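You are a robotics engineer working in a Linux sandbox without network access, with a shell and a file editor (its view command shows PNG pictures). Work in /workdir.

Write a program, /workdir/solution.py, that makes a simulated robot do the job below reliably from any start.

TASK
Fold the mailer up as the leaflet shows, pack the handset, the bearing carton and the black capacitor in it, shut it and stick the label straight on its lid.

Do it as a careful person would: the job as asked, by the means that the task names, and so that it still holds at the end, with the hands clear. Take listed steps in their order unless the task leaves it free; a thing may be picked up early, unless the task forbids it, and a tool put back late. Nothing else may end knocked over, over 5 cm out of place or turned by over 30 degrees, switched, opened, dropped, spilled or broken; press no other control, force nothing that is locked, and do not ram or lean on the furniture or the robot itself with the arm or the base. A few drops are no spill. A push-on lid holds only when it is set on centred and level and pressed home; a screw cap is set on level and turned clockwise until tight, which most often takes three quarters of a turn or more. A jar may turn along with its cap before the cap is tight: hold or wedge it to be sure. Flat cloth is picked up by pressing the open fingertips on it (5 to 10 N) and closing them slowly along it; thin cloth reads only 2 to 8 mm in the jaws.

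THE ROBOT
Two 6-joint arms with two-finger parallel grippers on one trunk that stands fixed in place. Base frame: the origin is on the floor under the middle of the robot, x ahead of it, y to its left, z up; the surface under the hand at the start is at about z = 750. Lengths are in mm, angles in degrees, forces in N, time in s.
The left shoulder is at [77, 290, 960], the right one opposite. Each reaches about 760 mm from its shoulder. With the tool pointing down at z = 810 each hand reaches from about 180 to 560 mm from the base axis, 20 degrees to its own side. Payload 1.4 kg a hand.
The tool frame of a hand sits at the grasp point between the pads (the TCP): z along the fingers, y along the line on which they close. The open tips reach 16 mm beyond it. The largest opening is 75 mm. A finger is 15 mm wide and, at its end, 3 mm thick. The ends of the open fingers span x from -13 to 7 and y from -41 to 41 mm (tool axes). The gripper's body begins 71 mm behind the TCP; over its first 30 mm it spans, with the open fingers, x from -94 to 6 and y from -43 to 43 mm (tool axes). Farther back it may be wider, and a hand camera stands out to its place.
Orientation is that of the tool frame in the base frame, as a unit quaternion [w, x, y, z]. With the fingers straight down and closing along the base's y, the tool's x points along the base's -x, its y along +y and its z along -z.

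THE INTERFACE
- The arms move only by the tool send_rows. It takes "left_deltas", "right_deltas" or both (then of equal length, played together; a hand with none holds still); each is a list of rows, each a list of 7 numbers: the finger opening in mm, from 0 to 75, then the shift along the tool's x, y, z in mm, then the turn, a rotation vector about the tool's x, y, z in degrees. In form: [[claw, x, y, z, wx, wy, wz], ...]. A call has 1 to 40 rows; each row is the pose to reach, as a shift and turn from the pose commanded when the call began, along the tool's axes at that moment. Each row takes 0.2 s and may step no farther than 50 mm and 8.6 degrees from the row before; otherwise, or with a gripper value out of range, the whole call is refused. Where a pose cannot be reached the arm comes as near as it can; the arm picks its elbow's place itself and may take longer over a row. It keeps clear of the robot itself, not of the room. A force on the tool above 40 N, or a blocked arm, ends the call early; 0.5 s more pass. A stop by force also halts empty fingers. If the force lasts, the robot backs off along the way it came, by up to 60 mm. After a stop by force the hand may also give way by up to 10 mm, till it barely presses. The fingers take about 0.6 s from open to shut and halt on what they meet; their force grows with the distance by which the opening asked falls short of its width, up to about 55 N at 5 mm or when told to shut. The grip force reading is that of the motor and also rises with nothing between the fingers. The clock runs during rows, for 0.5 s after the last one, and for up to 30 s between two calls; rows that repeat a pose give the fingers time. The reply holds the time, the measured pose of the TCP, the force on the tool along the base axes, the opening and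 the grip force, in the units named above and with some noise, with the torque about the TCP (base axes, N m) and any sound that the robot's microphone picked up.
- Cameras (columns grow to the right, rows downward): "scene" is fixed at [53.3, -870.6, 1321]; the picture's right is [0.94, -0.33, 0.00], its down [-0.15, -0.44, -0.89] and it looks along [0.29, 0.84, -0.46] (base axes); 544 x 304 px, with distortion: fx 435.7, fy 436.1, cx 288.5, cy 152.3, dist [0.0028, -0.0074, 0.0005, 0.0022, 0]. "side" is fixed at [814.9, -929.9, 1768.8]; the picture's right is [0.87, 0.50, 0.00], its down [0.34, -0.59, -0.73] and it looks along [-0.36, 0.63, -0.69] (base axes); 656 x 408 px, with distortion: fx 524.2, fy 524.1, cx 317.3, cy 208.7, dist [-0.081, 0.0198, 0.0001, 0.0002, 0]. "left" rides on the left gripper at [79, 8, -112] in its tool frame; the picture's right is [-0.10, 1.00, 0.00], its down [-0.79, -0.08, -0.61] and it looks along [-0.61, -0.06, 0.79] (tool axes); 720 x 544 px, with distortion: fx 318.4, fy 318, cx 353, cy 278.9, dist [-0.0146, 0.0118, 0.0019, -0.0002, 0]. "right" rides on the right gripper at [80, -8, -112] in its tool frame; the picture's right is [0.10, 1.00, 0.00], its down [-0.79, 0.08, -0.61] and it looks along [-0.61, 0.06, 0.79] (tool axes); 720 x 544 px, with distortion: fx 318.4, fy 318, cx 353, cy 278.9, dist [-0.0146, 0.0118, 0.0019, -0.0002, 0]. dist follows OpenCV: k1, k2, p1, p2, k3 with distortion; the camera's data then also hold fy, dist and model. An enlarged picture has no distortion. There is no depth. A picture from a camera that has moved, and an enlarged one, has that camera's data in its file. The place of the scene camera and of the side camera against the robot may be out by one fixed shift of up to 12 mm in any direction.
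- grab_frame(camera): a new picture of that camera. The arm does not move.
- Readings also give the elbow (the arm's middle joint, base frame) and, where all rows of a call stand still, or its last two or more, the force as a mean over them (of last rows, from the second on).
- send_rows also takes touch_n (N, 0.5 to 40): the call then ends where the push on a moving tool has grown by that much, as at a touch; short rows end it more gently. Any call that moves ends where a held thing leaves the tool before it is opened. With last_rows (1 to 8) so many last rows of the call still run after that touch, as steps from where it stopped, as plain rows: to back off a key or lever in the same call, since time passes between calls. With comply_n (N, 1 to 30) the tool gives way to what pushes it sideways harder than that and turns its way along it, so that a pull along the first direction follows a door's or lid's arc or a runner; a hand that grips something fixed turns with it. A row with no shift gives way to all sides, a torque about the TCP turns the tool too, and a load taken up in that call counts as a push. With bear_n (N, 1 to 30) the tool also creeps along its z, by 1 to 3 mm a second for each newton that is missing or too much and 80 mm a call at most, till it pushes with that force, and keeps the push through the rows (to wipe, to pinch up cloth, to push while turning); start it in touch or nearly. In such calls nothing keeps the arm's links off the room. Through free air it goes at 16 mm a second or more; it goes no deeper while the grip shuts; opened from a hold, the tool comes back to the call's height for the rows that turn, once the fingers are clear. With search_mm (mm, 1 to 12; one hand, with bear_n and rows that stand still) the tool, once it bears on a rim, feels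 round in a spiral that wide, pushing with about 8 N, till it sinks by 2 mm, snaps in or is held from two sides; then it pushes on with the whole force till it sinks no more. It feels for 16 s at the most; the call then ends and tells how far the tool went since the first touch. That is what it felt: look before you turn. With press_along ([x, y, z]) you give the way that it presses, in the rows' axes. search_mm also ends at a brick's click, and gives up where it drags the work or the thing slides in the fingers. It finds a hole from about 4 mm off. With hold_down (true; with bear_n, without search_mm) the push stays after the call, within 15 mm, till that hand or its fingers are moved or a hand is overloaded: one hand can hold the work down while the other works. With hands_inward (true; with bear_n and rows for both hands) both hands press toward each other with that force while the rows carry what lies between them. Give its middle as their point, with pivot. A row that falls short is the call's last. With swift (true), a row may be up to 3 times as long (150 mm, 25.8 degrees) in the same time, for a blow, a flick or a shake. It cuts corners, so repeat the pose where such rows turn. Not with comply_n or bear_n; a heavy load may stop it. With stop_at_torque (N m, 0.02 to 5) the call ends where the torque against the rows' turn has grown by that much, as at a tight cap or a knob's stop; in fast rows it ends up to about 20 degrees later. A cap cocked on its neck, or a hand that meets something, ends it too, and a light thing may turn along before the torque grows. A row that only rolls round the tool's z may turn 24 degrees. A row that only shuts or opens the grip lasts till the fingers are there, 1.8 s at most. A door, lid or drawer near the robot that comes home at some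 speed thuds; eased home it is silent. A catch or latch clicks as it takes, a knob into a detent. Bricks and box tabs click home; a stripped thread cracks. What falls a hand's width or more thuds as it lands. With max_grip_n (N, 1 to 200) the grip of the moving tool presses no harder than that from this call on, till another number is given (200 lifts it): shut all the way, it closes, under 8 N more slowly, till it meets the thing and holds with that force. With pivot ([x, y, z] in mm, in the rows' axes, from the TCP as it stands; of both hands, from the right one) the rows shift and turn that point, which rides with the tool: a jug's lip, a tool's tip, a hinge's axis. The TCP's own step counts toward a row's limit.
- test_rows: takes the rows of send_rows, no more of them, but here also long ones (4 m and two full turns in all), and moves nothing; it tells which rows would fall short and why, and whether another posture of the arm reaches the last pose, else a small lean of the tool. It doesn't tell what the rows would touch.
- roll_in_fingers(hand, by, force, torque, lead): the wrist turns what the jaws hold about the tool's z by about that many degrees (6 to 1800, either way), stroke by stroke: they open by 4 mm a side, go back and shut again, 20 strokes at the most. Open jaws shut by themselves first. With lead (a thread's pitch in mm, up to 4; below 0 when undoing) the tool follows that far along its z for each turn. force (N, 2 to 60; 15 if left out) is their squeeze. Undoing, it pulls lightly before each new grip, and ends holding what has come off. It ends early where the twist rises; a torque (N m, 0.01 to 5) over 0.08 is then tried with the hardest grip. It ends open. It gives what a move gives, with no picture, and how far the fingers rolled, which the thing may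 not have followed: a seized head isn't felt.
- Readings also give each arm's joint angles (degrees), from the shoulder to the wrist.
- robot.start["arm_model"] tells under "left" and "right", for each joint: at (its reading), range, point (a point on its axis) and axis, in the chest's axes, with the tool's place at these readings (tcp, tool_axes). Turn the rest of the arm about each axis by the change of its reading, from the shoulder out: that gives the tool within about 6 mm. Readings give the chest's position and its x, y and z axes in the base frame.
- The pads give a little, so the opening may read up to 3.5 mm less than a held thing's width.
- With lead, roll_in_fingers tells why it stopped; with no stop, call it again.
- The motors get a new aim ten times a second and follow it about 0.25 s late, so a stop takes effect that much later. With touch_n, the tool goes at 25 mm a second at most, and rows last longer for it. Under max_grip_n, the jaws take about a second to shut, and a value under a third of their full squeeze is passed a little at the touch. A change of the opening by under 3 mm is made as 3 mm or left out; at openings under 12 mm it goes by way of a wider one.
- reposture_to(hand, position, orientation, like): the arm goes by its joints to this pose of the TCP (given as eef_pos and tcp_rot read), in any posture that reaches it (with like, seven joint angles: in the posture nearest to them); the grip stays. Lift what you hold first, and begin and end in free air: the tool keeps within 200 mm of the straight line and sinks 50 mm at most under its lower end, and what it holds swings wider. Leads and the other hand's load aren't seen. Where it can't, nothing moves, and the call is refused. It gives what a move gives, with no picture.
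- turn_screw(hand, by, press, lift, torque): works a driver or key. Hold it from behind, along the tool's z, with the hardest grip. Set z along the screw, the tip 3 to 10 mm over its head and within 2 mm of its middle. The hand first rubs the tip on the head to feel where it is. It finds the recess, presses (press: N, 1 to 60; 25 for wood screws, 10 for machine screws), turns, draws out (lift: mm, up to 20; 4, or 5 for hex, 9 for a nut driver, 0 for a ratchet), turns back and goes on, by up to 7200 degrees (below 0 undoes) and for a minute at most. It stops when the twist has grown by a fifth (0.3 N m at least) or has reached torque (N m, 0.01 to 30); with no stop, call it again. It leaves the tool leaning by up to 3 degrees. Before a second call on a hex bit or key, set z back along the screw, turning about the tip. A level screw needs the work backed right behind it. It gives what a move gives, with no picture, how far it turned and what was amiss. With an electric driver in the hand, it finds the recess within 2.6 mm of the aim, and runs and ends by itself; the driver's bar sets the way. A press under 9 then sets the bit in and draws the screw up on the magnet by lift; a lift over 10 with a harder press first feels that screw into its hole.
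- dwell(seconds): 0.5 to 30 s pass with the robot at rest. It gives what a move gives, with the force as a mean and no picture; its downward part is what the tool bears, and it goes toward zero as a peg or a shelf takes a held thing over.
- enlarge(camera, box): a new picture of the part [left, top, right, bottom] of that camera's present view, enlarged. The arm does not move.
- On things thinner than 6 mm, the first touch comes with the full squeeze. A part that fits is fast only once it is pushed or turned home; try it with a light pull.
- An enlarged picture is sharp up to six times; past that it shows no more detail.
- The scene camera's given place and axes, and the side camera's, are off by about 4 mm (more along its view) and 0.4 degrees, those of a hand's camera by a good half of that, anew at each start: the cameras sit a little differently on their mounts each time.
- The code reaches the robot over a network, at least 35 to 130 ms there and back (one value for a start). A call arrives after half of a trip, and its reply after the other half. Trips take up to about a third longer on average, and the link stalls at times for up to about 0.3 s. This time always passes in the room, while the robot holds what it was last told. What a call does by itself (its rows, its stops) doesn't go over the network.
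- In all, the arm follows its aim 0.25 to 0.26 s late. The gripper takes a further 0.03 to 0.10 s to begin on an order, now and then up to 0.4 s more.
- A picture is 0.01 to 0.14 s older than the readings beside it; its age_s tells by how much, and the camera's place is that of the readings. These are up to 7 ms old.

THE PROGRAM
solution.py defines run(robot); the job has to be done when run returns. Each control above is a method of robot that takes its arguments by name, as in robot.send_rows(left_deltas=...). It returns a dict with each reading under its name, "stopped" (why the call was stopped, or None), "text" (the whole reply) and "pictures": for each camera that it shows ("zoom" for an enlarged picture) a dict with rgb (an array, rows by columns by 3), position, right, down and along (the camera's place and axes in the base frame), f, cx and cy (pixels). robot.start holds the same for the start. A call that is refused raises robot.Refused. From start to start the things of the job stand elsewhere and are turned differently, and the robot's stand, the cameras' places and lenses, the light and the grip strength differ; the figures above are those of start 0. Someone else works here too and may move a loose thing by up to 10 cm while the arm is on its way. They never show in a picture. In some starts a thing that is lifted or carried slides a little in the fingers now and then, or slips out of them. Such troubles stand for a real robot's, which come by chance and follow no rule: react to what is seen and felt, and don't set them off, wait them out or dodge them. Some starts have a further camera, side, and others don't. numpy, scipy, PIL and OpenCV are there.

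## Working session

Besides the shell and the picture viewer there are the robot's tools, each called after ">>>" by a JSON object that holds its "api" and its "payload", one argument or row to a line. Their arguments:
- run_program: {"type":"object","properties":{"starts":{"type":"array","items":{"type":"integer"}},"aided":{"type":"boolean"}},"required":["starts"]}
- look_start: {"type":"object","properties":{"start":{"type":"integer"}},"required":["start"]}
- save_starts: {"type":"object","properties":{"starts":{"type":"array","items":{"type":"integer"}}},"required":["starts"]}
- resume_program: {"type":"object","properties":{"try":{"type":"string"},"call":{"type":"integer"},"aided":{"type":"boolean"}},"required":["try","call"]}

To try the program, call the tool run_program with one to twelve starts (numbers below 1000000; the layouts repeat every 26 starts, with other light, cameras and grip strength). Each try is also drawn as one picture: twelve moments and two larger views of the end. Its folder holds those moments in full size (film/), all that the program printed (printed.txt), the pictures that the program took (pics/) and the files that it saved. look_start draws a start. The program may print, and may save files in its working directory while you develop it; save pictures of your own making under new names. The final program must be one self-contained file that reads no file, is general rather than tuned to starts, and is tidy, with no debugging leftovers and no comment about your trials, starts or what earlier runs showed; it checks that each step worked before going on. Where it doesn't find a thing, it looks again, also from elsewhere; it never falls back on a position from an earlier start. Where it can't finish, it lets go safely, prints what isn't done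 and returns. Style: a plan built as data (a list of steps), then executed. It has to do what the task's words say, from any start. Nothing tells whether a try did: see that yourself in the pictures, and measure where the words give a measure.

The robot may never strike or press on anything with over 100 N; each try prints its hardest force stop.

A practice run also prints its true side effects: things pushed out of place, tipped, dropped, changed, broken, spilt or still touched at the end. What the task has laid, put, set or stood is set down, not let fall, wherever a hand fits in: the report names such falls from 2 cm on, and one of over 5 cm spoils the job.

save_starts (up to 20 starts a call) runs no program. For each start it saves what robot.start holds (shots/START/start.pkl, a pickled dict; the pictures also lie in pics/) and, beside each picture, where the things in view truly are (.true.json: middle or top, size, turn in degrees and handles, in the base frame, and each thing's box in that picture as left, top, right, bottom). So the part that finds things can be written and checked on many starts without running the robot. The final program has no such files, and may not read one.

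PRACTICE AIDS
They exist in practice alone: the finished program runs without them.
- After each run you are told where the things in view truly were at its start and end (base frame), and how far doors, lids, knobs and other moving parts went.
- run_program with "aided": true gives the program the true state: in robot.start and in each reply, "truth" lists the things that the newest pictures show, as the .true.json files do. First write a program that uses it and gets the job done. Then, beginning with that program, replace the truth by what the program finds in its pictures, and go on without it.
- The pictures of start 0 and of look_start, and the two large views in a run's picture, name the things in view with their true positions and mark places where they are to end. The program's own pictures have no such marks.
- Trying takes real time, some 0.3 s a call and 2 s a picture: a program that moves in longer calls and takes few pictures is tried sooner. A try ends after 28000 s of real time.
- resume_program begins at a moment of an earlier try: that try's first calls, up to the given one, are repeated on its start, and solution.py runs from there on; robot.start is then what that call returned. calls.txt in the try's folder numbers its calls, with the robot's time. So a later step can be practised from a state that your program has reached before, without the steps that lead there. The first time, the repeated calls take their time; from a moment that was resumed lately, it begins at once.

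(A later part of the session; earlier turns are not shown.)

```bash
cd /workdir; cat sol/50_cell.py
```

```text
# ---------------------------------------------------------------------------- moving and looking

SHELF = block_cloud((120, 172), (-430, 430), (812, 858), 16)
MAST = np.array([30.0, 0.0])
SIGHT = unit((-0.35, 0, 0.94))      # the hand camera's clear line of sight, in the tool frame
FLAT_ON_BOARD = (8, 8, 0.3, 0.2, 0.2, 3)


class Cell:
    """The robot, and what it knows of the things before it."""

    def __init__(self, robot):
        self.robot = robot
        self.arms = {hand: Arm(hand) for hand in HANDS}
        self.mailer = None
        self.items = {}
        self.label = None
        self.label_grip = None          # how the right hand holds the label, while it does
        self.labelled = False
        self.edge = None
        self.end = 400.0                # the board reaches at least this far to the left
        self.unseen = block_cloud((200, 700), (-600, 500), (LABEL_Z, LABEL_Z), 25)
        self.fixed = {name: picture for name, picture in robot.start['pictures'].items() if name not in HANDS}
        self.corrections = {}
        self.clicks = 0
        self.note(robot.start)
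        for hand, arm in self.arms.items():
            arm.command, arm.goal = read_pose(robot.start, hand), arm.joints
            arm.mount = inv(arm.command) @ camera_pose(robot.start['pictures'][hand])

    def note(self, reply):
        self.clicks += str(reply.get('heard')).count('click')
        for hand, arm in self.arms.items():
            if hand + '_eef_pos' in reply:
                arm.joints = inverse(hand, read_pose(reply, hand))
                arm.width = reply[hand + '_gripper_width']
                arm.force = np.array(reply[hand + '_ft_force'])
        return reply

    # -- room

    def obstacles(self, hand, mailer=None, without=()):
        """Points on everything that this hand must keep clear of."""
        clouds = [(mailer or self.mailer).cloud(without), self.unseen]
        if 'other hand' not in without:
            clouds.append(self.arms[OTHER[hand]].cloud())
        for name, T in self.items.items():
            if name not in without:
                length, width, height = ITEMS[name][0]
                clouds.append(apply(T, block_cloud((-length / 2, length / 2), (-width / 2, width / 2), (0, height), 9)))
        if self.label is not None:
            clouds.append(apply(self.label, block_cloud(*FEEDER, 12)))
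            if 'label' not in without:
                clouds.append(apply(self.label, block_cloud((-50, 50), (-50, 50), (0, 0), 10)))
        return np.vstack(clouds)

    def room(self, hand, q, points, opening=None, touching=False):
        """How far a hand is from the points, the board, the walls and the robot's stand, up to 30 mm.

        A hand that is to touch something is granted the more, the nearer to its fingertips.
        """
        arm = self.arms[hand]
        frames, shape = arm.frames(q), arm.shape(opening)
        reach = (arm.opening if opening is None else opening) / 2

        def grant(local):
            away = np.linalg.norm(np.c_[local[:, 0] - TIP[0], abs(local[:, 1]) - reach, local[:, 2] - TIP[2]], axis=1)
            return (14 - 0.3 * away).clip(0, None) if touching else 0

        vertices = apply(frames[-1], shape.vertices)
        spheres = link_spheres(frames)
        heights = vertices[:, 2] - BOARD_Z
        rooms = [shape.clearance(frames[-1], points, grant), link_clearance(spheres, points),
                 (heights + grant(shape.vertices) * (heights > -0.5) - 14 * touching * (heights <= -0.5)).min(),
                 self.end + WALL_GAP - max(vertices[:, 1].max(), spheres[:, 1].max() + 40)]
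        if vertices[:, 0].min() < 215:
            rooms += [shape.clearance(frames[-1], SHELF), shape.clearance(forward(hand, q), SHELF),
                      np.linalg.norm(vertices[:, :2] - MAST, axis=1).min() - 70,
                      np.linalg.norm(spheres[:, :2] - MAST, axis=1).min() - 110]
        if self.edge is not None:
            rooms.append((self.edge + BOARD_DEPTH + 0.4 * (vertices[:, 2] - BOARD_Z) - vertices[:, 0]).min())
        return min(rooms)

    def cost(self, hand, T, points, opening, force, other):
        """What speaks against a working pose: little room, little reach, and a command near the other arm's."""
        arm = self.arms[hand]
        q = arm.readings_for(T)
        margin = joint_margin(q)
        room = self.room(hand, q, points, opening, touching=True) if margin > 3 else -np.inf
        if room < -3:
            return np.inf
        sent = link_frames(hand, q + arm.lead_for(T, force) if force.any() else q)
        between = min(arm.shape(opening).clearance(sent[-1], other), link_clearance(link_spheres(sent), other))
        lacks = np.clip([16 - room, 5 - room, 14 - margin, 26 - between], 0, None)
        return lacks ** 2 @ (1 / 6, 3, 1 / 10, 1 / 16) + SIGN[hand] * T[1, 2]

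    def refusal(self, hand, poses, forces):
        """The number of the first of these poses that the robot would not go to, or None."""
        arm = self.arms[hand]
        try:
            way = np.array([arm.goal, *self.route(hand, arm.readings_for(poses[0]), self.arms[OTHER[hand]].cloud(), tries=80)])
        except Trouble:
            return 0
        path = [*np.array([np.interp(np.linspace(0, len(way) - 1, 21), range(len(way)), joint) for joint in way.T]).T[1:],
                *(arm.readings_for(T) + arm.lead_for(T, force) for T, force in zip(poses, forces))]
        rows = [arm.row_to(forward(hand, within_range(q)), 0) for q in path]
        short = re.search(r'short: row (\d+)', self.robot.test_rows(**{hand + '_deltas': rows})['text'])
        return short and max(0, int(short[1]) - 21)

    def choose(self, hand, options, place, scenes, opening=0, change=None, penalties=0.0, forces=None, steady=2):
        """The tool poses, one for each scene of obstacles, that leave most room and reach.

        place(option, k) gives an option's pose in scene k, or None. The same option serves throughout,
        unless change gives the costs of going from one to another after the steady first ones. With the
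        forces that the fingertips will push with, the robot is asked whether it can do so beside the other arm.
        """
        stay = np.where(np.eye(len(options)), 0, np.inf)
        costs = np.array(np.broadcast_to(penalties, (len(scenes), len(options))), float)
        other = NOTHING if forces is None else self.arms[OTHER[hand]].sent_cloud()
        pushes = np.broadcast_to(ZERO if forces is None else forces, (len(scenes), 3))
        poses = {}
        for _ in range(25):
            total, choices = np.zeros(len(options)), []
            for k, (points, jaws) in enumerate(zip(scenes, np.broadcast_to(opening, len(scenes)))):
                ways = total[:, None] + (stay if change is None or k < steady else change)
                choices.append(ways.argmin(0))
                total = ways.min(0)
                for i in np.flatnonzero(np.isfinite(total + costs[k])):
                    if (k, i) not in poses:
                        T = poses[k, i] = place(options[i], k)
                        costs[k, i] += np.inf if T is None else self.cost(hand, T, points, jaws, pushes[k], other)
                total += costs[k]
            if not np.isfinite(total.min()):
                break
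            picks = [total.argmin()]
            for choice in choices[:0:-1]:
                picks.insert(0, choice[picks[0]])
            chosen = [poses[pick] for pick in enumerate(picks)]
            refused = None if forces is None else self.refusal(hand, chosen, pushes)
            if refused is None:
                return chosen
            for (k, i), T in poses.items():
                if k == refused and T is not None and np.linalg.norm(apply(T, WRIST) - apply(chosen[k], WRIST)) < 30:
                    costs[k, i] = np.inf
        raise Trouble(f'the {hand} hand has no room for its work')

    def route(self, hand, goal, points, wanted=12, tries=500):
        """A path of joint readings from where the arm was sent last to a goal, round the obstacles."""
        arm = self.arms[hand]
        start = arm.goal
        room = lambda q: self.room(hand, q, points)
        ends = [(apply(arm.tool(q), TIP), min(wanted, room(q) - 1)) for q in (start, goal)]

        def free(a, b):
            count = int(max(abs(b - a) * (1, 1, 0.8, 0.6, 0.4, 0.25)) / 1.2) + 1
            for k in sorted(range(1, count + 1), key=lambda k: -(k & -k)):
                q = a + (b - a) * k / count
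                tip = apply(arm.tool(q), TIP)
                if room(q) < min([wanted] + [least + 0.1 * np.linalg.norm(tip - end) for end, least in ends]):
                    return False
            return True

        if free(start, goal):
            return [goal]
        random = np.random.default_rng(0)
        trees = [[[start]], [[goal]]]
        for attempt in range(tries):
            grown, facing = trees[attempt % 2], trees[1 - attempt % 2]
            branch = grown[random.integers(len(grown)) if attempt > 20 else 0]
            T = arm.tool(branch[-1])
            outward = unit(UP - T[:3, 2] + (0, 0.4 * SIGN[hand], 0))
            shift = outward * random.uniform(20, 110) + random.normal(0, 15 + attempt / 8, 3)
            q = arm.readings_for(pose(shift) @ T @ pose(rotation=turn(random.normal(0, 4 + attempt / 20, 3))))
            if joint_margin(q) > 3 and free(branch[-1], q):
                grown.append(branch + [q])
                for far in sorted(facing, key=lambda path: len(path) * 20 + abs(path[-1] - q).sum())[:3]:
                    if free(q, far[-1]):
                        path = grown[-1] + far[::-1]
                        return (path[::-1] if attempt % 2 else path)[1:]
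        raise Trouble(f'the {hand} hand finds no way to {np.round(arm.tool(goal)[:3, 3])}')

    # -- motion

    def commands_for(self, hand, path, speed):
        """The poses to command along a path of (joint readings, lead), and the time at each."""
        arm = self.arms[hand]
        poses = [arm.command]
        for point in path:
            length, angle = gap(forward(hand, arm.goal), forward(hand, point[0]))
            for q, lead in np.linspace((arm.goal, arm.lead), point, int(max(length / 12, angle / 3)) + 2)[1:]:
                arm.heading = np.where(abs(q - arm.goal) > 0.05, np.sign(q - arm.goal), arm.heading)
                arm.goal, arm.lead = q, lead
                poses.append(forward(hand, within_range(q + lead + 0.7 * FRICTION * arm.heading)))
        gaps = np.array([gap(a, b) for a, b in zip(poses, poses[1:])])
        return poses, np.r_[0, np.cumsum(np.maximum(gaps[:, 0] / speed, gaps[:, 1] / min(speed / 2, 40)) + 1e-6)]

    def drive(self, paths, speed=60, wait=0, opening=None, **options):
        """Send hands together along paths of joint readings, at a speed in mm/s; the jaws go evenly to an opening."""
        before = {hand: (arm.lead, arm.opening) for hand, arm in self.arms.items()}
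        commands = {hand: self.commands_for(hand, path, speed) for hand, path in paths.items()}
        strides = np.ones(int(np.ceil(max(clock[-1] for _, clock in commands.values()) / 0.2)) + (speed > 80))
        strides[[0, -1]] = 0.5 if speed > 80 else 1
        progress = np.r_[np.cumsum(strides) / strides.sum(), np.ones(round(wait / 0.2))]
        rows, jaws, count = {}, {}, len(progress)
        for hand, (poses, clock) in commands.items():
            places = np.interp(progress * clock[-1], clock, np.arange(len(poses)))
            rows[hand] = [blend(poses[k], poses[k + 1], p - k) for p in places for k in [min(int(p), len(poses) - 2)]]
            arm = self.arms[hand]
            jaws[hand] = np.interp(progress, (0, 1), (arm.opening, arm.opening if opening is None else opening))
            arm.opening = jaws[hand][-1]
        first = 0
        while first < count:
            last = min([count, first + 40] + [k for hand, poses in rows.items() for k in range(first, count)
                                              if gap(self.arms[hand].command, poses[k])[1] > 165])
            deltas = {hand + '_deltas': list(map(self.arms[hand].row_to, poses[first:last], jaws[hand][first:last]))
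                      for hand, poses in rows.items()}
            verdict = self.robot.test_rows(**deltas)['text']
            if 'every row' not in verdict:
                for hand in rows:
                    arm = self.arms[hand]
                    arm.lead, arm.opening = before[hand]
                    arm.goal = inverse(hand, arm.command) - arm.lead
                raise OutOfReach(verdict[:300])
            reply = self.note(self.robot.send_rows(**deltas, **options))
            for hand, poses in rows.items():
                self.arms[hand].command = poses[last - 1]
                self.arms[hand].adrift |= f'{hand} hand out of reach' in reply['text']
            first = last
            if reply['stopped']:
                for hand, arm in self.arms.items():
                    arm.command, arm.goal, arm.lead = read_pose(reply, hand), arm.joints, np.zeros(6)
                raise (Slip if 'held thing' in reply['stopped'] else Trouble)(reply['stopped'])
        return reply

    def path_through(self, hand, poses, forces=None):
        """Straight lines through true poses; the command leads by what makes the fingertips push with the forces."""
        arm = self.arms[hand]
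        path, last, lead = [], arm.target(), arm.lead
        for k, T in enumerate(poses):
            before = lead
            if forces is not None:
                lead = arm.lead_for(T, np.broadcast_to(forces, (len(poses), 3))[k])
            length, angle = gap(last, T)
            shares = np.linspace(0, 1, int(max(length / 15, angle / 5)) + 2)[1:]
            path += [(arm.readings_for(blend(last, T, share)), before + share * (lead - before)) for share in shares]
            last = T
        return path

    def glide(self, hand, poses, forces=None, speed=60, wait=0, **options):
        """Go in straight lines; where the robot will not lead the hand as far as the forces ask, push less."""
        for share in (1, 0.8, 0.6) if np.any(forces) else ():
            with suppress(OutOfReach):
                return self.drive({hand: self.path_through(hand, poses, share * np.array(forces))}, speed, wait, **options)
        return self.drive({hand: self.path_through(hand, poses, None if forces is None else 0.4 * np.array(forces))}, speed, wait, **options)

    def wait(self, seconds):
        self.note(self.robot.dwell(seconds=seconds))

    def miss(self, hand):
        """From where the fingertips are to where they were sent."""
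        arm = self.arms[hand]
        return apply(arm.target(), TIP) - arm.tip()

    def settle(self, hand, within=1.0, tries=2):
        """Command beyond the goal by what the soft joints fall short."""
        arm = self.arms[hand]
        for _ in range(tries):
            miss = np.linalg.norm(self.miss(hand))
            if miss < within:
                break
            if miss > 16:
                raise Trouble(f'the {hand} hand is held up by something')
            self.drive({hand: [(arm.goal, arm.lead + arm.goal - arm.joints)]})

    def push_force(self, hand, direction):
        """The force along a direction that it takes to make up what the fingertips fall short."""
        torques = joint_torques(hand, self.arms[hand].goal, direction)
        return self.miss(hand) @ direction / (1000 * (torques ** 2 / STIFFNESS).sum())

    def grip(self, hand, opening, force=200, wait=0.6):
        arm = self.arms[hand]
        arm.opening = opening
        self.drive({hand: [(arm.goal, arm.lead)]}, wait=wait, max_grip_n=force)
        return arm.width

    def travel(self, hand, T, opening=None, speed=200, without=()):
        """Go through free air to a pose; the fingers take their opening on the way."""
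        arm = self.arms[hand]
        final = arm.opening if opening is None else opening
        widest = max(arm.opening, final)
        for wanted in (12, 28):
            try:
                arm.opening = widest
                path = self.route(hand, arm.readings_for(T), self.obstacles(hand, without=without), wanted)
                arm.opening = final
                self.drive({hand: [(q, np.zeros(6)) for q in path]}, speed)
                break
            except OutOfReach:
                if wanted > 12:
                    raise
        if arm.adrift:
            arm.command, arm.adrift = forward(hand, arm.joints + FRICTION * arm.heading), False
            self.drive({hand: [(arm.goal, arm.lead)]})

    def touches(self, hand):
        tip = apply(self.arms[hand].target(), TIP)
        return np.linalg.norm(self.mailer.cloud() - tip, axis=1).min() < 14

    def pinches(self, hand):
        return self.arms[hand].opening == 0 and self.arms[hand].width > 0.6

    def approach(self, hand, T, opening=None, **options):
        """Go up to the mailer and, unless the other hand holds it, make sure that it is still there."""
        self.travel(hand, T, opening, **options)
        if not self.touches(OTHER[hand]):
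            believed = self.mailer
            self.look([hand], floor_doubt=(10, 10, 0.3, 0.2, 0.2, 4))
            if np.greater(gap(believed.floor, self.mailer.floor), (9, 5)).any():
                raise Trouble('the mailer has moved')
            self.mailer = believed

    # -- sight

    def view(self, camera, focus=None):
        """A new picture with the arms left out of it; a fixed camera is enlarged on some points, or on the mailer."""
        if camera in HANDS:
            picture = self.note(self.robot.grab_frame(camera=camera))['pictures'][camera]
            view = View(picture, self.arms[camera].camera())
        else:
            whole = View(self.fixed[camera])
            pixels = whole.project(self.mailer.cloud() if focus is None else focus)
            half = whole.size * min(0.5, ((np.ptp(pixels, axis=0) / 2 + 22) / whole.size).max())
            middle = ((pixels.min(0) + pixels.max(0)) / 2).clip(half, whole.size - half)
            box = [float(v) for v in (*(middle - half), *(middle + half))]
            picture = self.note(self.robot.enlarge(camera=camera, box=box))['pictures']['zoom']
            view = View(picture, self.corrections.get(camera, np.eye(4)) @ camera_pose(picture), (1.0, 0.08))
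        for hand, arm in self.arms.items():
            frames = arm.frames(arm.joints)
            view.hide([apply(frames[-1], part) for part in arm.shape(arm.width).parts])
            if hand != camera:
                joints = [F[:3, 3] for F in frames[:5]] + [link_spheres(frames)[0]]
                ball = corners((-36, 36), (-36, 36), (-36, 36))
                view.hide([np.vstack([ball + a, ball + b]) for a, b in zip(joints[1:], joints[2:])])
        return view

    def vantage(self, hand, target, distance=260, heading=None, lean=20, mailer=None, beside=NOTHING):
        """The nearest pose from which a hand's camera looks at a target, leaning about so."""
        arm = self.arms[hand]
        points = np.vstack([self.obstacles(hand, mailer), beside])
        wish = aim(-40 * SIGN[hand] if heading is None else heading, lean, 0)[:, 2]
        options = []
        for h, l, s in product(range(-180, 180, 30), (0, 15, 30, 45, 60), range(-180, 180, 30)):
            R = aim(h, l, s)
            off = np.degrees(np.arccos(min(1, R @ SIGHT @ wish)))
            if off < 35 and (l or not h):
                for far in (distance, distance + 50):
                    q = arm.readings_for(at(target - far * R @ SIGHT, R, arm.mount[:3, 3]))
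                    options.append((2 * off + 0.4 * (far - distance) + 0.5 * abs(q - arm.goal).max(), q))
        for _, q in sorted(options, key=lambda option: option[0]):
            if joint_margin(q) > 4 and self.room(hand, q, points) > 22:
                return arm.tool(q)
        raise Trouble(f'the {hand} hand cannot look at {np.round(target)}')

    def look(self, cameras, angle_doubt=None, floor_doubt=FLAT_ON_BOARD):
        """Measure the mailer anew; angle_doubt names the creases that may have moved."""
        views = [self.view(camera) for camera in (*cameras, *self.corrections)]
        believed = self.mailer.level() if floor_doubt[2] <= 1 else self.mailer
        mailer, share = track_mailer(views, believed, floor_doubt, angle_doubt or {})
        if share < 0.4:
            raise Trouble('the mailer is not where it should be')
        self.mailer = mailer
```

```bash
cd /workdir; cat sol/30_mailer.py sol/70_skills.py
```

```text
# ---------------------------------------------------------------------------- the mailer's build

BOARD_Z = 762.0
CARD = 1.6
SIDES = {'left': 1, 'right': -1}


def mirrored(points):
    return [(x, -y) for x, y in points[::-1]]


def build_panels():
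    """The flat blank, x toward the lid: name -> (parent, point on the crease, fold axis, outline)."""
    notch = [(-118 + 10.5 * np.sin(a), -10.5 * np.cos(a)) for a in np.linspace(0, np.pi, 7)]
    corner = [(263 + 22 * np.sin(a), 51 + 22 * np.cos(a)) for a in np.linspace(0, np.pi / 2, 5)]
    ear = [(58, 83.3), (58.2, 131), (62.1, 135), (101, 135), (114.8, 110.6), (116.4, 83.3)]
    wing = [(121, 77.5), (121.7, 86.4), (125.6, 96), (131.3, 104.1), (139, 111.8), (152.5, 121.8),
            (166.7, 130.8), (204.8, 130.8), (223.3, 77.5)]
    panels = {
        'floor': (None, (0, 0), (0, 0), [(-56, -86), (-56, 86), (56, 86), (56, -86)]),
        'front': ('floor', (-56, 0), (0, 1), [(-56, 83.3), (-56, -83.3), (-118, -83.3)] + notch + [(-118, 83.3)]),
        'back': ('floor', (56, 0), (0, -1), [(56, -83.3), (56, 83.3), (118, 83.3), (118, -83.3)]),
        'lid': ('back', (118, 0), (0, -1), [(118, -77.5), (118, 77.5), (228.3, 77.5), (228.3, -77.5)]),
        'tuck': ('lid', (228.3, 0), (0, -1), [(228.3, -73), (228.3, 73)] + corner + mirrored(corner)),
    }
    for side, s in SIDES.items():
        for name, parent, crease, outline in (
                ('front ear', 'front', 83.3, [(-x, y) for x, y in ear[::-1]]),
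                ('back ear', 'back', 83.3, ear),
                ('outer', 'floor', 86, [(-57, 86), (-57, 147.6), (57, 147.6), (57, 86)]),
                ('top', side + ' outer', 147.8, [(-53.7, 147.8), (-53.7, 152.6), (53.7, 152.6), (53.7, 147.8)]),
                ('inner', side + ' top', 152.6, [(-53.7, 152.6), (-51, 212.6), (51, 212.6), (53.7, 152.6)]),
                ('wing', 'lid', 77.5, wing)):
            panels[f'{side} {name}'] = (parent, (0, s * crease), (s, 0), outline if s > 0 else mirrored(outline))
    return {name: (parent, np.array([*point, 0.0]), np.array([*axis, 0.0]), np.array(outline, float))
            for name, (parent, point, axis, outline) in panels.items()}


PANELS = build_panels()
OUTLINES = {name: np.c_[panel[3], np.zeros(len(panel[3]))] for name, panel in PANELS.items()}
CREASES = [name for name in PANELS if name != 'floor']


def lineage(name):
    """The creases between the floor and a panel."""
    return [] if name == 'floor' else lineage(PANELS[name][0]) + [name]


@lru_cache(maxsize=None)
def panel_edges(name):
    """Points along a panel's outline and the outward direction at each."""
    outline = PANELS[name][3]
    points, outward = [], []
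    for a, b in zip(outline, np.roll(outline, -1, 0)):
        count = int(np.linalg.norm(b - a) / 5)
        if count:
            normal = unit((a[1] - b[1], b[0] - a[0]))
            if inside(outline, ((a + b) / 2 + 0.3 * normal)[None])[0]:
                normal = -normal
            points += [(*(a + (b - a) * (k + 0.5) / count), 0) for k in range(count)]
            outward += [(*normal, 0)] * count
    return np.array(points), np.array(outward)


@lru_cache(maxsize=None)
def panel_cloud(name):
    outline = PANELS[name][3]
    low, high = outline.min(0), outline.max(0)
    grid = corners(np.arange(low[0] + 6, high[0], 11), np.arange(low[1] + 6, high[1], 11), (0,)).reshape(-1, 3)
    return np.vstack([OUTLINES[name], panel_edges(name)[0], grid[inside(outline, grid)]])


class Mailer:
    """Where the mailer's floor is and how far each crease is folded."""

    def __init__(self, floor, angles=None):
        self.floor = floor
        self.angles = {name: 0.0 for name in CREASES} | (angles or {})
        self.poses = {'floor': floor}
        for name in CREASES:
            parent, point, axis, _ = PANELS[name]
            self.poses[name] = self.poses[parent] @ about(point, turn(axis * self.angles[name]))

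    def folded(self, angles):
        return Mailer(self.floor, self.angles | angles)

    def moved(self, motion):
        return Mailer(motion @ self.floor, self.angles)

    def level(self):
        return Mailer(lying(*self.floor[:2, 3], self.yaw()), self.angles)

    def point(self, panel, x, y, z=0.0):
        """A point given in the coordinates of the flat blank; z is on the inner face."""
        return apply(self.poses[panel], (x, y, z))

    def hinge(self, name):
        _, point, axis, _ = PANELS[name]
        return apply(self.poses[name], point), self.poses[name][:3, :3] @ axis

    def yaw(self):
        return yaw_of(self.floor)

    def cloud(self, without=()):
        clouds = [apply(T, panel_cloud(name)) for name, T in self.poses.items() if name not in without]
        return np.vstack([NOTHING] + clouds)

    def hits(self, eye, points):
        """How far along each sight line, as a share of the way to its point, each panel is met."""
        shares = np.full((len(PANELS), len(points)), np.inf)
        for k, (name, T) in enumerate(self.poses.items()):
            start, ends = apply(inv(T), eye), apply(inv(T), points)
            share = start[2] / (start[2] - ends[:, 2] + 1e-9)
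            met = inside(PANELS[name][3], start + share[:, None] * (ends - start)) & (share > 0)
            shares[k, met] = share[met]
        return shares


def lying(x, y, yaw):
    return pose((x, y, BOARD_Z + CARD / 2), rz(yaw))
# ---------------------------------------------------------------------------- what a hand can do

FINGER_ENDS = corners((-7.6, 5), (-3, 3), (16,))
PINCH_FORCE = 25
PIN_FORCE = 16
SET_SHARE = 0.59      # so much of a fold stays in the card
SWEEP_LEANS = (15, 30, 45, 57)
CREASE_STIFFNESS = {'front': 5.6, 'back': 5.6, 'lid': 6.0, 'tuck': 2.8, 'wing': 3.0, 'ear': 0.7}    # N mm per degree


def possible(plan, *args):
    """Whether a way to do something can be planned."""
    with suppress(Trouble):
        return bool(plan(*args))


def first_way(plan, options):
    """The plan for the first of these options that has one."""
    for option in options[:-1]:
        with suppress(Trouble):
            return plan(option)
    return plan(options[-1])


def nearer_first(point):
    return sorted(HANDS, key=lambda hand: -SIGN[hand] * (point[1] + 20))


def leaning(cell, leans, step=30):
    """All ways to hold the tool at these leans, square to the mailer."""
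    return [aim(cell.mailer.yaw() + heading, lean, spin) for lean in leans for heading in (range(0, 360, step) if lean else (0,))
            for spin in range(0, 360, step)]


def swivel_costs(rotations, most=35):
    rotations = np.array(rotations)
    apart = np.degrees(np.arccos(((np.einsum('aij,bij->ab', rotations, rotations) - 1) / 2).clip(-1, 1)))
    return np.where(apart <= most, 0.2 * apart, np.inf)


def standing(point, rotation, normal=UP):
    """The pose in which the shut fingertips just touch a surface at a point."""
    T = at(point, rotation)
    return pose(-normal * ((apply(T, FINGER_ENDS) - point) @ normal).min()) @ T


def backed(T, distance):
    return T @ pose((0, 0, -distance))


def raised(T, height):
    return pose(height * UP) @ T


def swept_by(cell, hand, poses, opening=0):
    """Points on a hand in all of these poses."""
    arm = cell.arms[hand]
    return thinned(np.vstack([arm.cloud(arm.readings_for(T), opening) for T in poses]))


def watch(cell, hand, height=30):
    """Stand back to the hand's own side, its camera on the mailer."""
    target = cell.mailer.point('floor', 10, 30 * SIGN[hand], height)
    cell.travel(hand, cell.vantage(hand, target, 310, heading=cell.mailer.yaw() - 60 * SIGN[hand], lean=36 + height / 5))


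def come_down(cell, hand, T, force, height=25, most=6):
    """Set the shut fingertips down at a pose and press with a force."""
    cell.approach(hand, raised(T, height), 0)
    cell.glide(hand, [raised(T, 4)])
    cell.settle(hand, 2, 1)
    cell.glide(hand, [T, T], [ZERO, -force * UP], 40, wait=0.2)
    if cell.miss(hand)[2] > most:
        raise Trouble(f'the {hand} hand finds nothing to press on')


def lift_off(cell, hand, height=25):
    T = cell.arms[hand].target()
    cell.glide(hand, [T, raised(T, height)], ZERO, 70)


def pin_pose(cell, hand, points, states=(), leans=(0, 15, 30, 42), toward=UP, without=(), beside=NOTHING):
    """How to press on one of these points, clear of the states to come; the wrist would lie toward a direction."""
    later = thinned(np.vstack([beside] + [cell.obstacles(hand, state, without) for state in (cell.mailer, *states)]))
    options = list(product(points, leaning(cell, leans, 15)))
    place = lambda option, k: raised(standing(*option), 25 * k)
    penalties = np.array([20 * (1 - unit(R @ WRIST) @ unit(toward)) for _, R in options])
    penalties += np.repeat(range(len(points)), len(options) // len(points))
    return cell.choose(hand, options, place, [later, cell.obstacles(hand, without=without)], penalties=penalties)[0]


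def pinch_poses(cell, hand, panel, spot, states, headings, bends=None, flips=(1, -1), opening=0, without=(), through=()):
    """How to hold a panel by its faces at a spot in each state; the jaws may turn it to any of the bends.

    With an opening, two poses come first: before and around the panel as it is now.
    through names further panels that lie between the fingers.
    """
    options = list(product(headings, flips, bends or [cell.mailer.angles[panel]]))
    grips = [pose((*spot, 0), rz(heading) @ [[0, 0, 1], [flip, 0, 0], [0, flip, 0]]) for heading, flip, _ in options]
    first = 2 * (opening > 0)
    states = [states[0]] * first + list(states)
    scenes = [cell.obstacles(hand, state, without + (panel, *through) * (k >= first)) for k, state in enumerate(states)]
    place = lambda i, k: backed(states[k].folded({panel: options[i][2]}).poses[panel] @ grips[i], 45 * (k < first - 1))
    change = [[0.2 * abs(a[2] - b[2]) if a[:2] == b[:2] and abs(a[2] - b[2]) < 21 else np.inf for a in options] for b in options]
    return cell.choose(hand, range(len(options)), place, scenes, [opening] * first + [5] * (len(states) - first),
                       np.array(change), np.array([abs(bend - cell.mailer.angles[panel]) / 20 for _, _, bend in options]))


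def squeeze(cell, hand, force=PINCH_FORCE):
    cell.grip(hand, 0, force, 1.2)
    if not cell.pinches(hand):
        raise Trouble(f'the {hand} fingers miss the card')


def pinch(cell, hand, grip, opening=30):
    cell.approach(hand, backed(grip, 45), opening)
    cell.glide(hand, [grip])
    cell.settle(hand, 2, 1)
    squeeze(cell, hand)


def holding(cell, hand, panel, measured=False):
    """Gives, for a state of the mailer, the pose of the hand that holds this panel."""
    arm = cell.arms[hand]
    grip = inv(cell.mailer.poses[panel]) @ (arm.tool() if measured else arm.target())
    return lambda state: state.poses[panel] @ grip


def let_go(cell, hand, opening=30, distance=45):
    cell.grip(hand, opening)
    cell.glide(hand, [backed(cell.arms[hand].target(), distance)], ZERO, 90)


def push_through(cell, hand, poses, forces, speed=60, most=10):
    """Follow poses against the expected forces; what the fingertips fall short of one adds to the push."""
    extra = 0.0
    for k, (T, force) in enumerate(zip(poses, forces)):
        way, last = unit(force), k == len(poses) - 1
        for _ in range(2 + last):
            cell.glide(hand, [T], force + extra * way, speed)
            extra = np.clip(extra + 0.9 * cell.push_force(hand, way), -np.linalg.norm(force), most)
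            if abs(cell.miss(hand) @ way) < (2 if last else 6):
                break


def insist(cell, hand, T, force, speed, **options):
    """Go on to a pose though what is between the fingers gives way."""
    for _ in range(5):
        with suppress(Slip):
            return cell.glide(hand, [T], force, speed, **options)
    raise Trouble(f'the {hand} hand does not get on')


def sprung_back(angle):
    """Where a crease comes to rest after it was held at an angle."""
    return max(0.0, min(SET_SHARE * angle, angle - 24))


def overfold(angle):
    return angle / SET_SHARE


@lru_cache(maxsize=None)
def finger_cloud():
    """Points along the edges of the shut fingers."""
    edges = [(x, s * thick, 16 - height) for height, width, thick in FINGER for x in (5, 5 - width) for s in (1, -1)]
    return np.vstack([spaced(a, b, 4) for a, b in zip(edges, edges[4:])])


def behind(mailer, panel, spot, rotation):
    """The shut fingers, their tips under a spot, just touching a panel's outer face; the tips' gap; the lever of the touch."""
    frame, (_, point, axis, outline) = mailer.poses[panel], PANELS[panel]
    T = at(mailer.point(panel, *spot), rotation)
    fingers = apply(inv(frame) @ T, finger_cloud())
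    fingers = fingers[inside(outline, fingers)]
    depth = fingers[:, 2].max()
    touch = fingers[fingers[:, 2] > depth - 1].mean(0) * (1, 1, 0)
    return pose(-(depth + CARD / 2) * frame[:3, 2]) @ T, depth, np.linalg.norm(np.cross(touch - point, axis))


def sweep_poses(cell, hand, panel, spot, states, forces, leans=SWEEP_LEANS, ending=None, beside=NOTHING):
    """How to come in behind a panel and push it through the states, at one spot or at one for each.

    Two poses of approach come first.
    """
    rotations = leaning(cell, leans)
    spots = np.broadcast_to(spot, (len(states), 2))[[0, 0, *range(len(states))]]
    states = [states[0], states[0], *states]
    scenes = [np.vstack([cell.obstacles(hand, state, (panel,) * (k > 1)), beside]) for k, state in enumerate(states)]
    touches = [[behind(state, panel, spot, R) for R in rotations] for state, spot in zip(states[2:], spots[2:])]
    touches = touches[:1] * 2 + touches
    depths, levers = np.array([[touch[1:] for touch in row] for row in touches]).transpose(2, 0, 1)

    def place(i, k):
        T = touches[k][i][0]
        height = lambda T: apply(T, FINGER_ENDS)[:, 2].min() - BOARD_Z
        if k > 1:
            return T if height(T) > 4 else None
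        T = pose(-8 * states[k].poses[panel][:3, 2]) @ T
        return backed(raised(T, max(0, 3 - height(T))), 40 * (k == 0))

    wanted = np.array([[0.85 * lever_of(panel, spot)] for spot in spots])
    penalties = np.where(depths < 32, depths / 2 + (wanted - levers).clip(0, None) ** 2 / 8, np.inf)
    if ending is not None:
        penalties[-1] += swivel_costs([ending, *rotations])[0, 1:]
    return cell.choose(hand, range(len(rotations)), place, scenes, change=swivel_costs(rotations), penalties=penalties,
                       forces=[ZERO, ZERO, *forces], steady=3)


def stages(mailer, crease, end, step=20):
    """The states on the way to a crease's angle."""
    return [mailer.folded({crease: angle}) for angle in spaced(mailer.angles[crease], end, step)]


def crease_moment(crease, angle, rest):
    """The moment in N mm that holds a crease at an angle, if it would rest at another."""
    return CREASE_STIFFNESS[crease.split()[-1]] * (angle - max(rest, sprung_back(angle)))


def lever_of(panel, spot):
    _, point, axis, _ = PANELS[panel]
    return np.linalg.norm(np.cross((*spot, 0) - point, axis))


def push_forces(states, panel, spot):
    """The forces with which a fingertip pushes a panel; it lifts as little as its friction allows."""
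    forces = []
    for state in states:
        normal = state.poses[panel][:3, 2]
        way = unit(normal * (1, 1, 0.4 if normal[2] > 0 else 1))
        moment = crease_moment(panel, state.angles[panel], states[0].angles[panel])
        forces.append(way / (way @ normal) * moment / lever_of(panel, spot))
    return np.array(forces)


def sweep(cell, hand, panel, spot, end, rest, leans):
    """Push a panel over to an angle, hold it there and let it spring back to about its rest.

    Given two spots, the fingertips slide from the first to the second on the way, and return at the second.
    """
    states = stages(cell.mailer, panel, end)
    spots = np.linspace(*np.broadcast_to(spot, (2, 2)), len(states))
    forces = push_forces(states, panel, spots[-1])
    poses = sweep_poses(cell, hand, panel, spots, states, forces, leans)
    cell.travel(hand, poses[0], 0)
    cell.glide(hand, poses[1:3])
    push_through(cell, hand, poses[3:], forces[1:])
    cell.mailer = states[-1]
    snap(cell, 'pushed', ()); tipinfo(cell, hand)
    cell.wait(4)
    before = states[0].folded({panel: states[0].angles[panel] - 12})
    back = [pose(state.point(panel, *spots[-1]) - state.point(panel, *there)) @ T
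            for T, state, there in zip(poses[1:], [before, *states], [spots[0], *spots]) if state.angles[panel] > rest - 38][::-1]
    cell.glide(hand, back[1:] + [backed(back[-1], 40)], ZERO, 90)
    cell.mailer = cell.mailer.folded({panel: rest})


def fold_over(cell, hand, panel, spot, wanted, least, doubts, leans=SWEEP_LEANS, height=30):
    """Fold a panel over, harder each time, till it is seen to stay beyond the least angle; the other hand holds the mailer.

    doubts names other creases that may move.
    """
    for more in (0, 6, 12, None):
        if cell.mailer.angles[panel] > least:
            return
        if cell.mailer.angles['back'] < UPRIGHT - 8:
            raise Trouble('the back wall has sunk')
        if more is not None:
            sweep(cell, hand, panel, spot, overfold(wanted) + more, wanted, leans)
            watch(cell, hand, height)
            cell.look(HANDS, doubts | {panel: 14}, (5, 5, 0.6, 0.6, 0.6, 2.5))
            report(cell, 'swept')
    raise Trouble(f'the {panel} does not stay folded')
```

```bash
cd /workdir; sed -n 1,270p sol/80_fold.py
```

```text
# ---------------------------------------------------------------------------- lifting the blank off the board

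OVERHANG = 35
SEESAW_TILT = 17
FRONT_BENDS = (70, 64, 58, 52)
FIRST_BEND = 64
UPRIGHT = 74        # from this angle on, the side walls will draw a wall or an ear upright
PIN_LEAVES = 125
WING_SPOT = (186, 120)


def overhang(cell, floor):
    """How far the front wall's right corner stands out over the board's edge."""
    return cell.edge - apply(floor, (-118, -83, 0))[0]


def tipping_yaws(cell):
    """Between these yaws the left hand reaches the wing and the right one keeps clear of the robot's stand."""
    return np.interp(cell.edge, (250, 350), (-19.5, -16)), np.interp(cell.edge, (200, 250), (-7.5, -3))


def ready_to_tip(cell, floor):
    least, most = tipping_yaws(cell)
    return abs(overhang(cell, floor) - OVERHANG) < 8 and least < yaw_of(floor) < most


@lru_cache(maxsize=None)
def blank_rim():
    """Points on the flat blank's outline that a fingertip can stand beside, and the outward directions."""
    points, outward = (np.vstack(part) for part in zip(*map(panel_edges, PANELS)))
    covered = lambda spots: np.any([inside(panel[3], spots) for panel in PANELS.values()], axis=0)
    along = np.cross(UP, outward)
    rim = ~covered(points + 4 * outward)
    free = rim.copy()
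    for sideways in (-14, 0, 14):
        free &= covered(points - 3 * outward + sideways * along)
        for out in (5, 18, 30):
            free &= ~covered(points + out * outward + sideways * along)
    return points[rim], points[free], outward[free]


def slide_room(cell, floor, pivot, angle):
    """How near the blank comes to anything else while it turns about a pivot."""
    things = [apply(T, block_cloud((-l / 2, l / 2), (-w / 2, w / 2), (0, 0), 15))
              for name, T in cell.items.items() for l, w, _ in [ITEMS[name][0]]]
    things = np.vstack(things + [apply(cell.label, block_cloud(*FEEDER[:2], (0, 0), 15))])[:, :2]
    rooms = []
    for part in np.linspace(0, angle, int(abs(angle) / 6) + 2)[1:]:
        moved = about(pivot, rz(part)) @ floor
        rim = apply(moved, blank_rim()[0][::2])[:, :2]
        rooms += [np.linalg.norm(rim[:, None] - things, axis=2).min(), cell.edge + BOARD_DEPTH + 25 - rim[:, 0].max(),
                  rim[:, 0].min() - cell.edge + 90]
    return min(rooms)


def turns_that_ready(cell, floor):
    """Turns about a point of the blank that leave it ready to be tipped: (cost, pivot, angle)."""
    spots = [(0, 198), (0, 160), (0, 110), (0, 50), (0, -50), (0, -110), (0, -160), (0, -198), (-90, 105), (-90, 0),
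             (87, 105), (87, 0), (87, -105), (185, 105), (185, 0), (185, -105)]
    turns = []
    for pivot in apply(floor, np.c_[spots, np.full(len(spots), CARD / 2)]):
        angles = np.arange(*np.add(tipping_yaws(cell), (2, -2)), 0.25) - yaw_of(floor)
        misses = np.array([abs(overhang(cell, about(pivot, rz(a)) @ floor) - OVERHANG) for a in angles])
        if misses.min() < 2 and pivot[0] > cell.edge + 25:
            angle = angles[misses.argmin()]
            room = slide_room(cell, floor, pivot, angle)
            end = about(pivot, rz(angle)) @ floor
            cost = max(0, 25 - room) ** 2 / 10 + 0.5 * abs(yaw_of(end) + 11) + 0.05 * abs(end[1, 3]) + 0.1 * abs(angle)
            turns.append((cost, pivot, angle))
    return sorted(turns, key=lambda turn_: turn_[0])


def turns_toward_ready(cell):
    """The turns to try next, best first; where one will not do, the first of two."""
    floor = cell.mailer.floor
    turns = turns_that_ready(cell, floor)
    if turns and turns[0][0] < 25:
        return turns
    for spot, yaw in product(product((-30, 30, 87, 150), (-60, 0, 60)), (-35, -20, 0, 12)):
        pivot, angle = apply(floor, (*spot, CARD / 2)), yaw - yaw_of(floor)
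        second = turns_that_ready(cell, about(pivot, rz(angle)) @ floor) if abs(angle) > 4 else []
        if second:
            cost = max(0, 25 - slide_room(cell, floor, pivot, angle)) ** 2 / 10 + 0.1 * abs(angle)
            turns.append((8 + cost + second[0][0], pivot, angle))
    return sorted(turns, key=lambda turn_: turn_[0])


def plan_turn(cell, pivot, angle):
    """Which hand pushes the blank's edge to turn it, its poses, and the ways that it pushes."""
    _, points, outward = blank_rim()
    points, outward = apply(cell.mailer.floor, points), outward @ cell.mailer.floor[:3, :3].T
    ways = np.sign(angle) * np.cross(UP, points - pivot)
    levers = np.linalg.norm(ways, axis=1)
    square = -(ways * outward).sum(1) / levers
    motions = [about(pivot, rz(a)) for a in np.linspace(0, angle, int(abs(angle) / 12) + 2)]
    for i in np.argsort(-square ** 4 * np.minimum(levers, 300))[:40:3]:
        spots = [apply(motion, (*points[i, :2], BOARD_Z)) for motion in motions]
        pushes = [-motion[:3, :3] @ outward[i] for motion in motions]
        if square[i] < 0.8 or min(spot[0] for spot in spots) < cell.edge + 20:
            continue
        hand = 'left' if np.mean(spots, axis=0)[1] > pivot[1] else 'right'

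        def place(rotation, k):
            j = max(0, k - 2)
            T = standing(spots[j], rotation)
            T = pose(-pushes[j] * (((apply(T, FINGER_ENDS) - spots[j]) @ pushes[j]).max() + 9 * (k < 2))) @ T
            return raised(T, 25 * (k == 0)) if abs(rotation[:, 2] @ pushes[j]) < 0.4 else None

        rotations = leaning(cell, (0, 15, 30))
        scenes = [cell.obstacles(hand, without=('other hand',))] * (len(spots) + 2)
        try:
            poses = cell.choose(hand, rotations, place, scenes, change=swivel_costs(rotations),
                                penalties=np.array([10 * (1 + R[2, 2]) for R in rotations]))
        except Trouble:
            continue
        pin = pin_pose(cell, OTHER[hand], [pivot], toward=(0, -SIGN[hand], 3), without=('other hand',), beside=swept_by(cell, hand, poses))
        return hand, poses[1:], pushes, pin
    raise Trouble('no edge of the blank can be pushed')


def look_at_flat_blank(cell, hand, doubt=(15, 15, 0.3, 0.2, 0.2, 5)):
    cell.travel(hand, cell.vantage(hand, cell.mailer.point('floor', 0, 40 * SIGN[hand]), 300))
    cell.look([hand], floor_doubt=doubt)


def slide_to_edge(cell):
    """Turn the blank about a fingertip until its right front corner stands out over the board's edge."""
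    for _ in range(6):
        if ready_to_tip(cell, cell.mailer.floor):
            return
        for _, pivot, angle in turns_toward_ready(cell)[:12]:
            try:
                hand, poses, pushes, pin = plan_turn(cell, pivot, angle)
                break
            except Trouble:
                continue
        else:
            break
        park(cell, hand)
        come_down(cell, OTHER[hand], pin, 7)
        come_down(cell, hand, poses[0], 4)
        force = 3.0
        cell.glide(hand, poses[1:], force * np.array(pushes) - 4 * UP, 50)
        for _ in range(2):
            force = float(np.clip(force + 0.8 * cell.push_force(hand, pushes[-1]), 1, 10))
            cell.glide(hand, poses[-1:], force * pushes[-1] - 4 * UP, 50)
        lift_off(cell, hand)
        lift_off(cell, OTHER[hand])
        cell.mailer = cell.mailer.moved(about(pivot, rz(angle)))
        park(cell, OTHER[hand])
        look_at_flat_blank(cell, hand)
    raise Trouble('the blank cannot be slid to the edge of the board')


def tipped(cell, tilt):
    return cell.mailer.moved(about((cell.edge, 0, BOARD_Z), ry(-tilt)))


def tip_blank(cell):
    """Press the overhanging corner down, so that the lid rises off the board."""
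    spot = (-108, -72, CARD / 2)
    flat, high = cell.mailer, tipped(cell, SEESAW_TILT)
    T = pin_pose(cell, 'right', [flat.point('front', *spot)], [high], leans=(0, 12, 24, 34), without=('other hand',))
    park(cell, 'right')
    cell.travel('left', cell.vantage('left', high.point('lid', 130, 60), 280, heading=-70, lean=40, mailer=tipped(cell, 30),
                                     beside=swept_by(cell, 'right', [T, raised(T, 25)])))
    come_down(cell, 'right', T, 1)
    lowered = pose(high.point('front', *spot) - flat.point('front', *spot)) @ T
    push_through(cell, 'right', [lowered], [-4 * UP], speed=20)
    cell.mailer = high
    cell.look(['left'], floor_doubt=(8, 8, 10, 2, 7, 3))


def drawn_in(cell):
    return pose((max(0, 250 - cell.edge), 0, 0))


def laid_flat(cell):
    """The tipped blank with its floor back on the board, clear of the robot's stand."""
    normal = cell.mailer.floor[:3, 2]
    back = about((cell.edge, cell.mailer.floor[1, 3], BOARD_Z), turn(np.degrees(np.cross(normal, UP))))
    return cell.mailer.moved(drawn_in(cell) @ back).level()


def hinged(flat, angle):
    """The blank swung up about its front crease."""
    return Mailer(flat.floor @ about(PANELS['front'][1], ry(-angle)), flat.angles | {'front': angle})


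def take_wing(cell):
    """Take the raised blank by its left wing, with a grip that can swing it far up."""
    flat = laid_flat(cell)
    plan = lambda bend: pinch_poses(cell, 'left', 'left wing', WING_SPOT, [cell.mailer, hinged(flat, 28), hinged(flat, bend)],
                                    range(-100, -39, 3), [27], [-1], 75, ('other hand',))
    pinch(cell, 'left', first_way(plan, FRONT_BENDS)[1], 75)
    cell.mailer = cell.mailer.folded({'left wing': 27})
    lift_off(cell, 'right')


def bend_front_wall(cell):
    """Hold the front wall down and swing the rest up, so that the wall will stand off the board."""
    flat, follow = laid_flat(cell), holding(cell, 'left', 'left wing')
    cell.mailer = hinged(flat, 16)
    cell.glide('left', [follow(cell.mailer)])

    def plan(bend):
        states = [hinged(flat, angle) for angle in np.linspace(16, bend, 5)]
        poses = [follow(state) for state in states]
        if joint_margin(cell.arms['left'].readings_for(poses[-1])) < 2:
            raise Trouble('the left hand cannot swing the blank up')
        spots = [flat.point('front', -70, y, CARD / 2) for y in (45, 25)]
        return states, poses, pin_pose(cell, 'right', spots, states, beside=swept_by(cell, 'left', poses))

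    states, poses, pin = first_way(plan, FRONT_BENDS)
    come_down(cell, 'right', pin, PIN_FORCE + 2)
    cell.glide('left', poses[1:], [2.7 * state.floor[:3, 2] for state in states[1:]], wait=3)
    cell.glide('left', poses[:1:-1], ZERO, 90)
    lift_off(cell, 'right')
    cell.glide('left', poses[1:2])
    cell.mailer = states[1].folded({'front': sprung_back(states[-1].angles['front']) - 2})


def carry(cell, hand, panel, wish, suits, lift=35):
    """Carry the mailer by a held panel to the free place that is nearest to a wish (x, y, yaw) and suits."""
    arm, start, follow = cell.arms[hand], cell.mailer, holding(cell, hand, panel)
    here = place_of(start)
    moved = lambda place: start.moved(lying(*place) @ inv(lying(*here)))
    things = cKDTree(cell.obstacles(hand, without=('other hand', *PANELS)))
    cloud = apply(inv(lying(*here)), thinned(np.vstack([start.cloud(), Mailer(lying(*here), start.angles).cloud()]), 10))
    room = lambda floor: things.query(apply(floor, cloud), distance_upper_bound=30)[0].min()
    least = min(12, room(lying(*here)) - 2)
    places = [here] + [place for place in product(wish[0] + np.arange(-45, 46, 15), wish[1] + np.arange(-120, 121, 15),
                                                  wish[2] + np.arange(-12, 13, 6)) if place[0] > cell.edge + 75]
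    costs = [off_place(place, wish) + 3 * max(0, 30 - room(lying(*place))) + 15 * (place != here) for place in places]
    for _, place in sorted(zip(costs, places))[:60]:
        floors = [raised(blend(lying(*here), lying(*place), t), lift) for t in np.linspace(0, 1, 6)] + [lying(*place)]
        poses = [follow(start.moved(floor @ inv(lying(*here)))) for floor in floors] if place != here else []
        if all(joint_margin(arm.readings_for(T)) > 4 and room(floor) > least for T, floor in zip(poses, floors)) and suits(place):
            if poses:
                cell.glide(hand, poses, ZERO, 80)
            cell.mailer = moved(place)
            return
    raise Trouble('there is no good place for the mailer')


def back_swing(cell, mailer, start, end, opening=0):
    """The states in which the back wall is folded over, and the poses of the hand that holds the wing."""
    states = stages(mailer.folded({'back': start}), 'back', PIN_LEAVES, 16)
    states += stages(states[-1], 'back', end, 10)[1:]
    return states, pinch_poses(cell, 'left', 'left wing', WING_SPOT, states, range(-135, -104, 10), range(-30, 41, 10),
                               [-1], opening, ('other hand',))


def work_place(cell):
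    """Where both hands have room to work on the blank: x, y and yaw."""
    return 425, max(np.clip(cell.end - 380, -50, 0), cell.label[1, 3] + 310), 0


def place_off_feeder(cell):
    """Far enough from the label's feeder for the right hand to get under the right flap."""
    return 425, max(work_place(cell)[1], cell.label[1, 3] + 390), 0


def packing_place(cell):
    return 425, min(work_place(cell)[1], 0), 0


def off_place(place, wish):
    return abs(np.subtract(place, wish)) @ (1, 0.5, 2)
```

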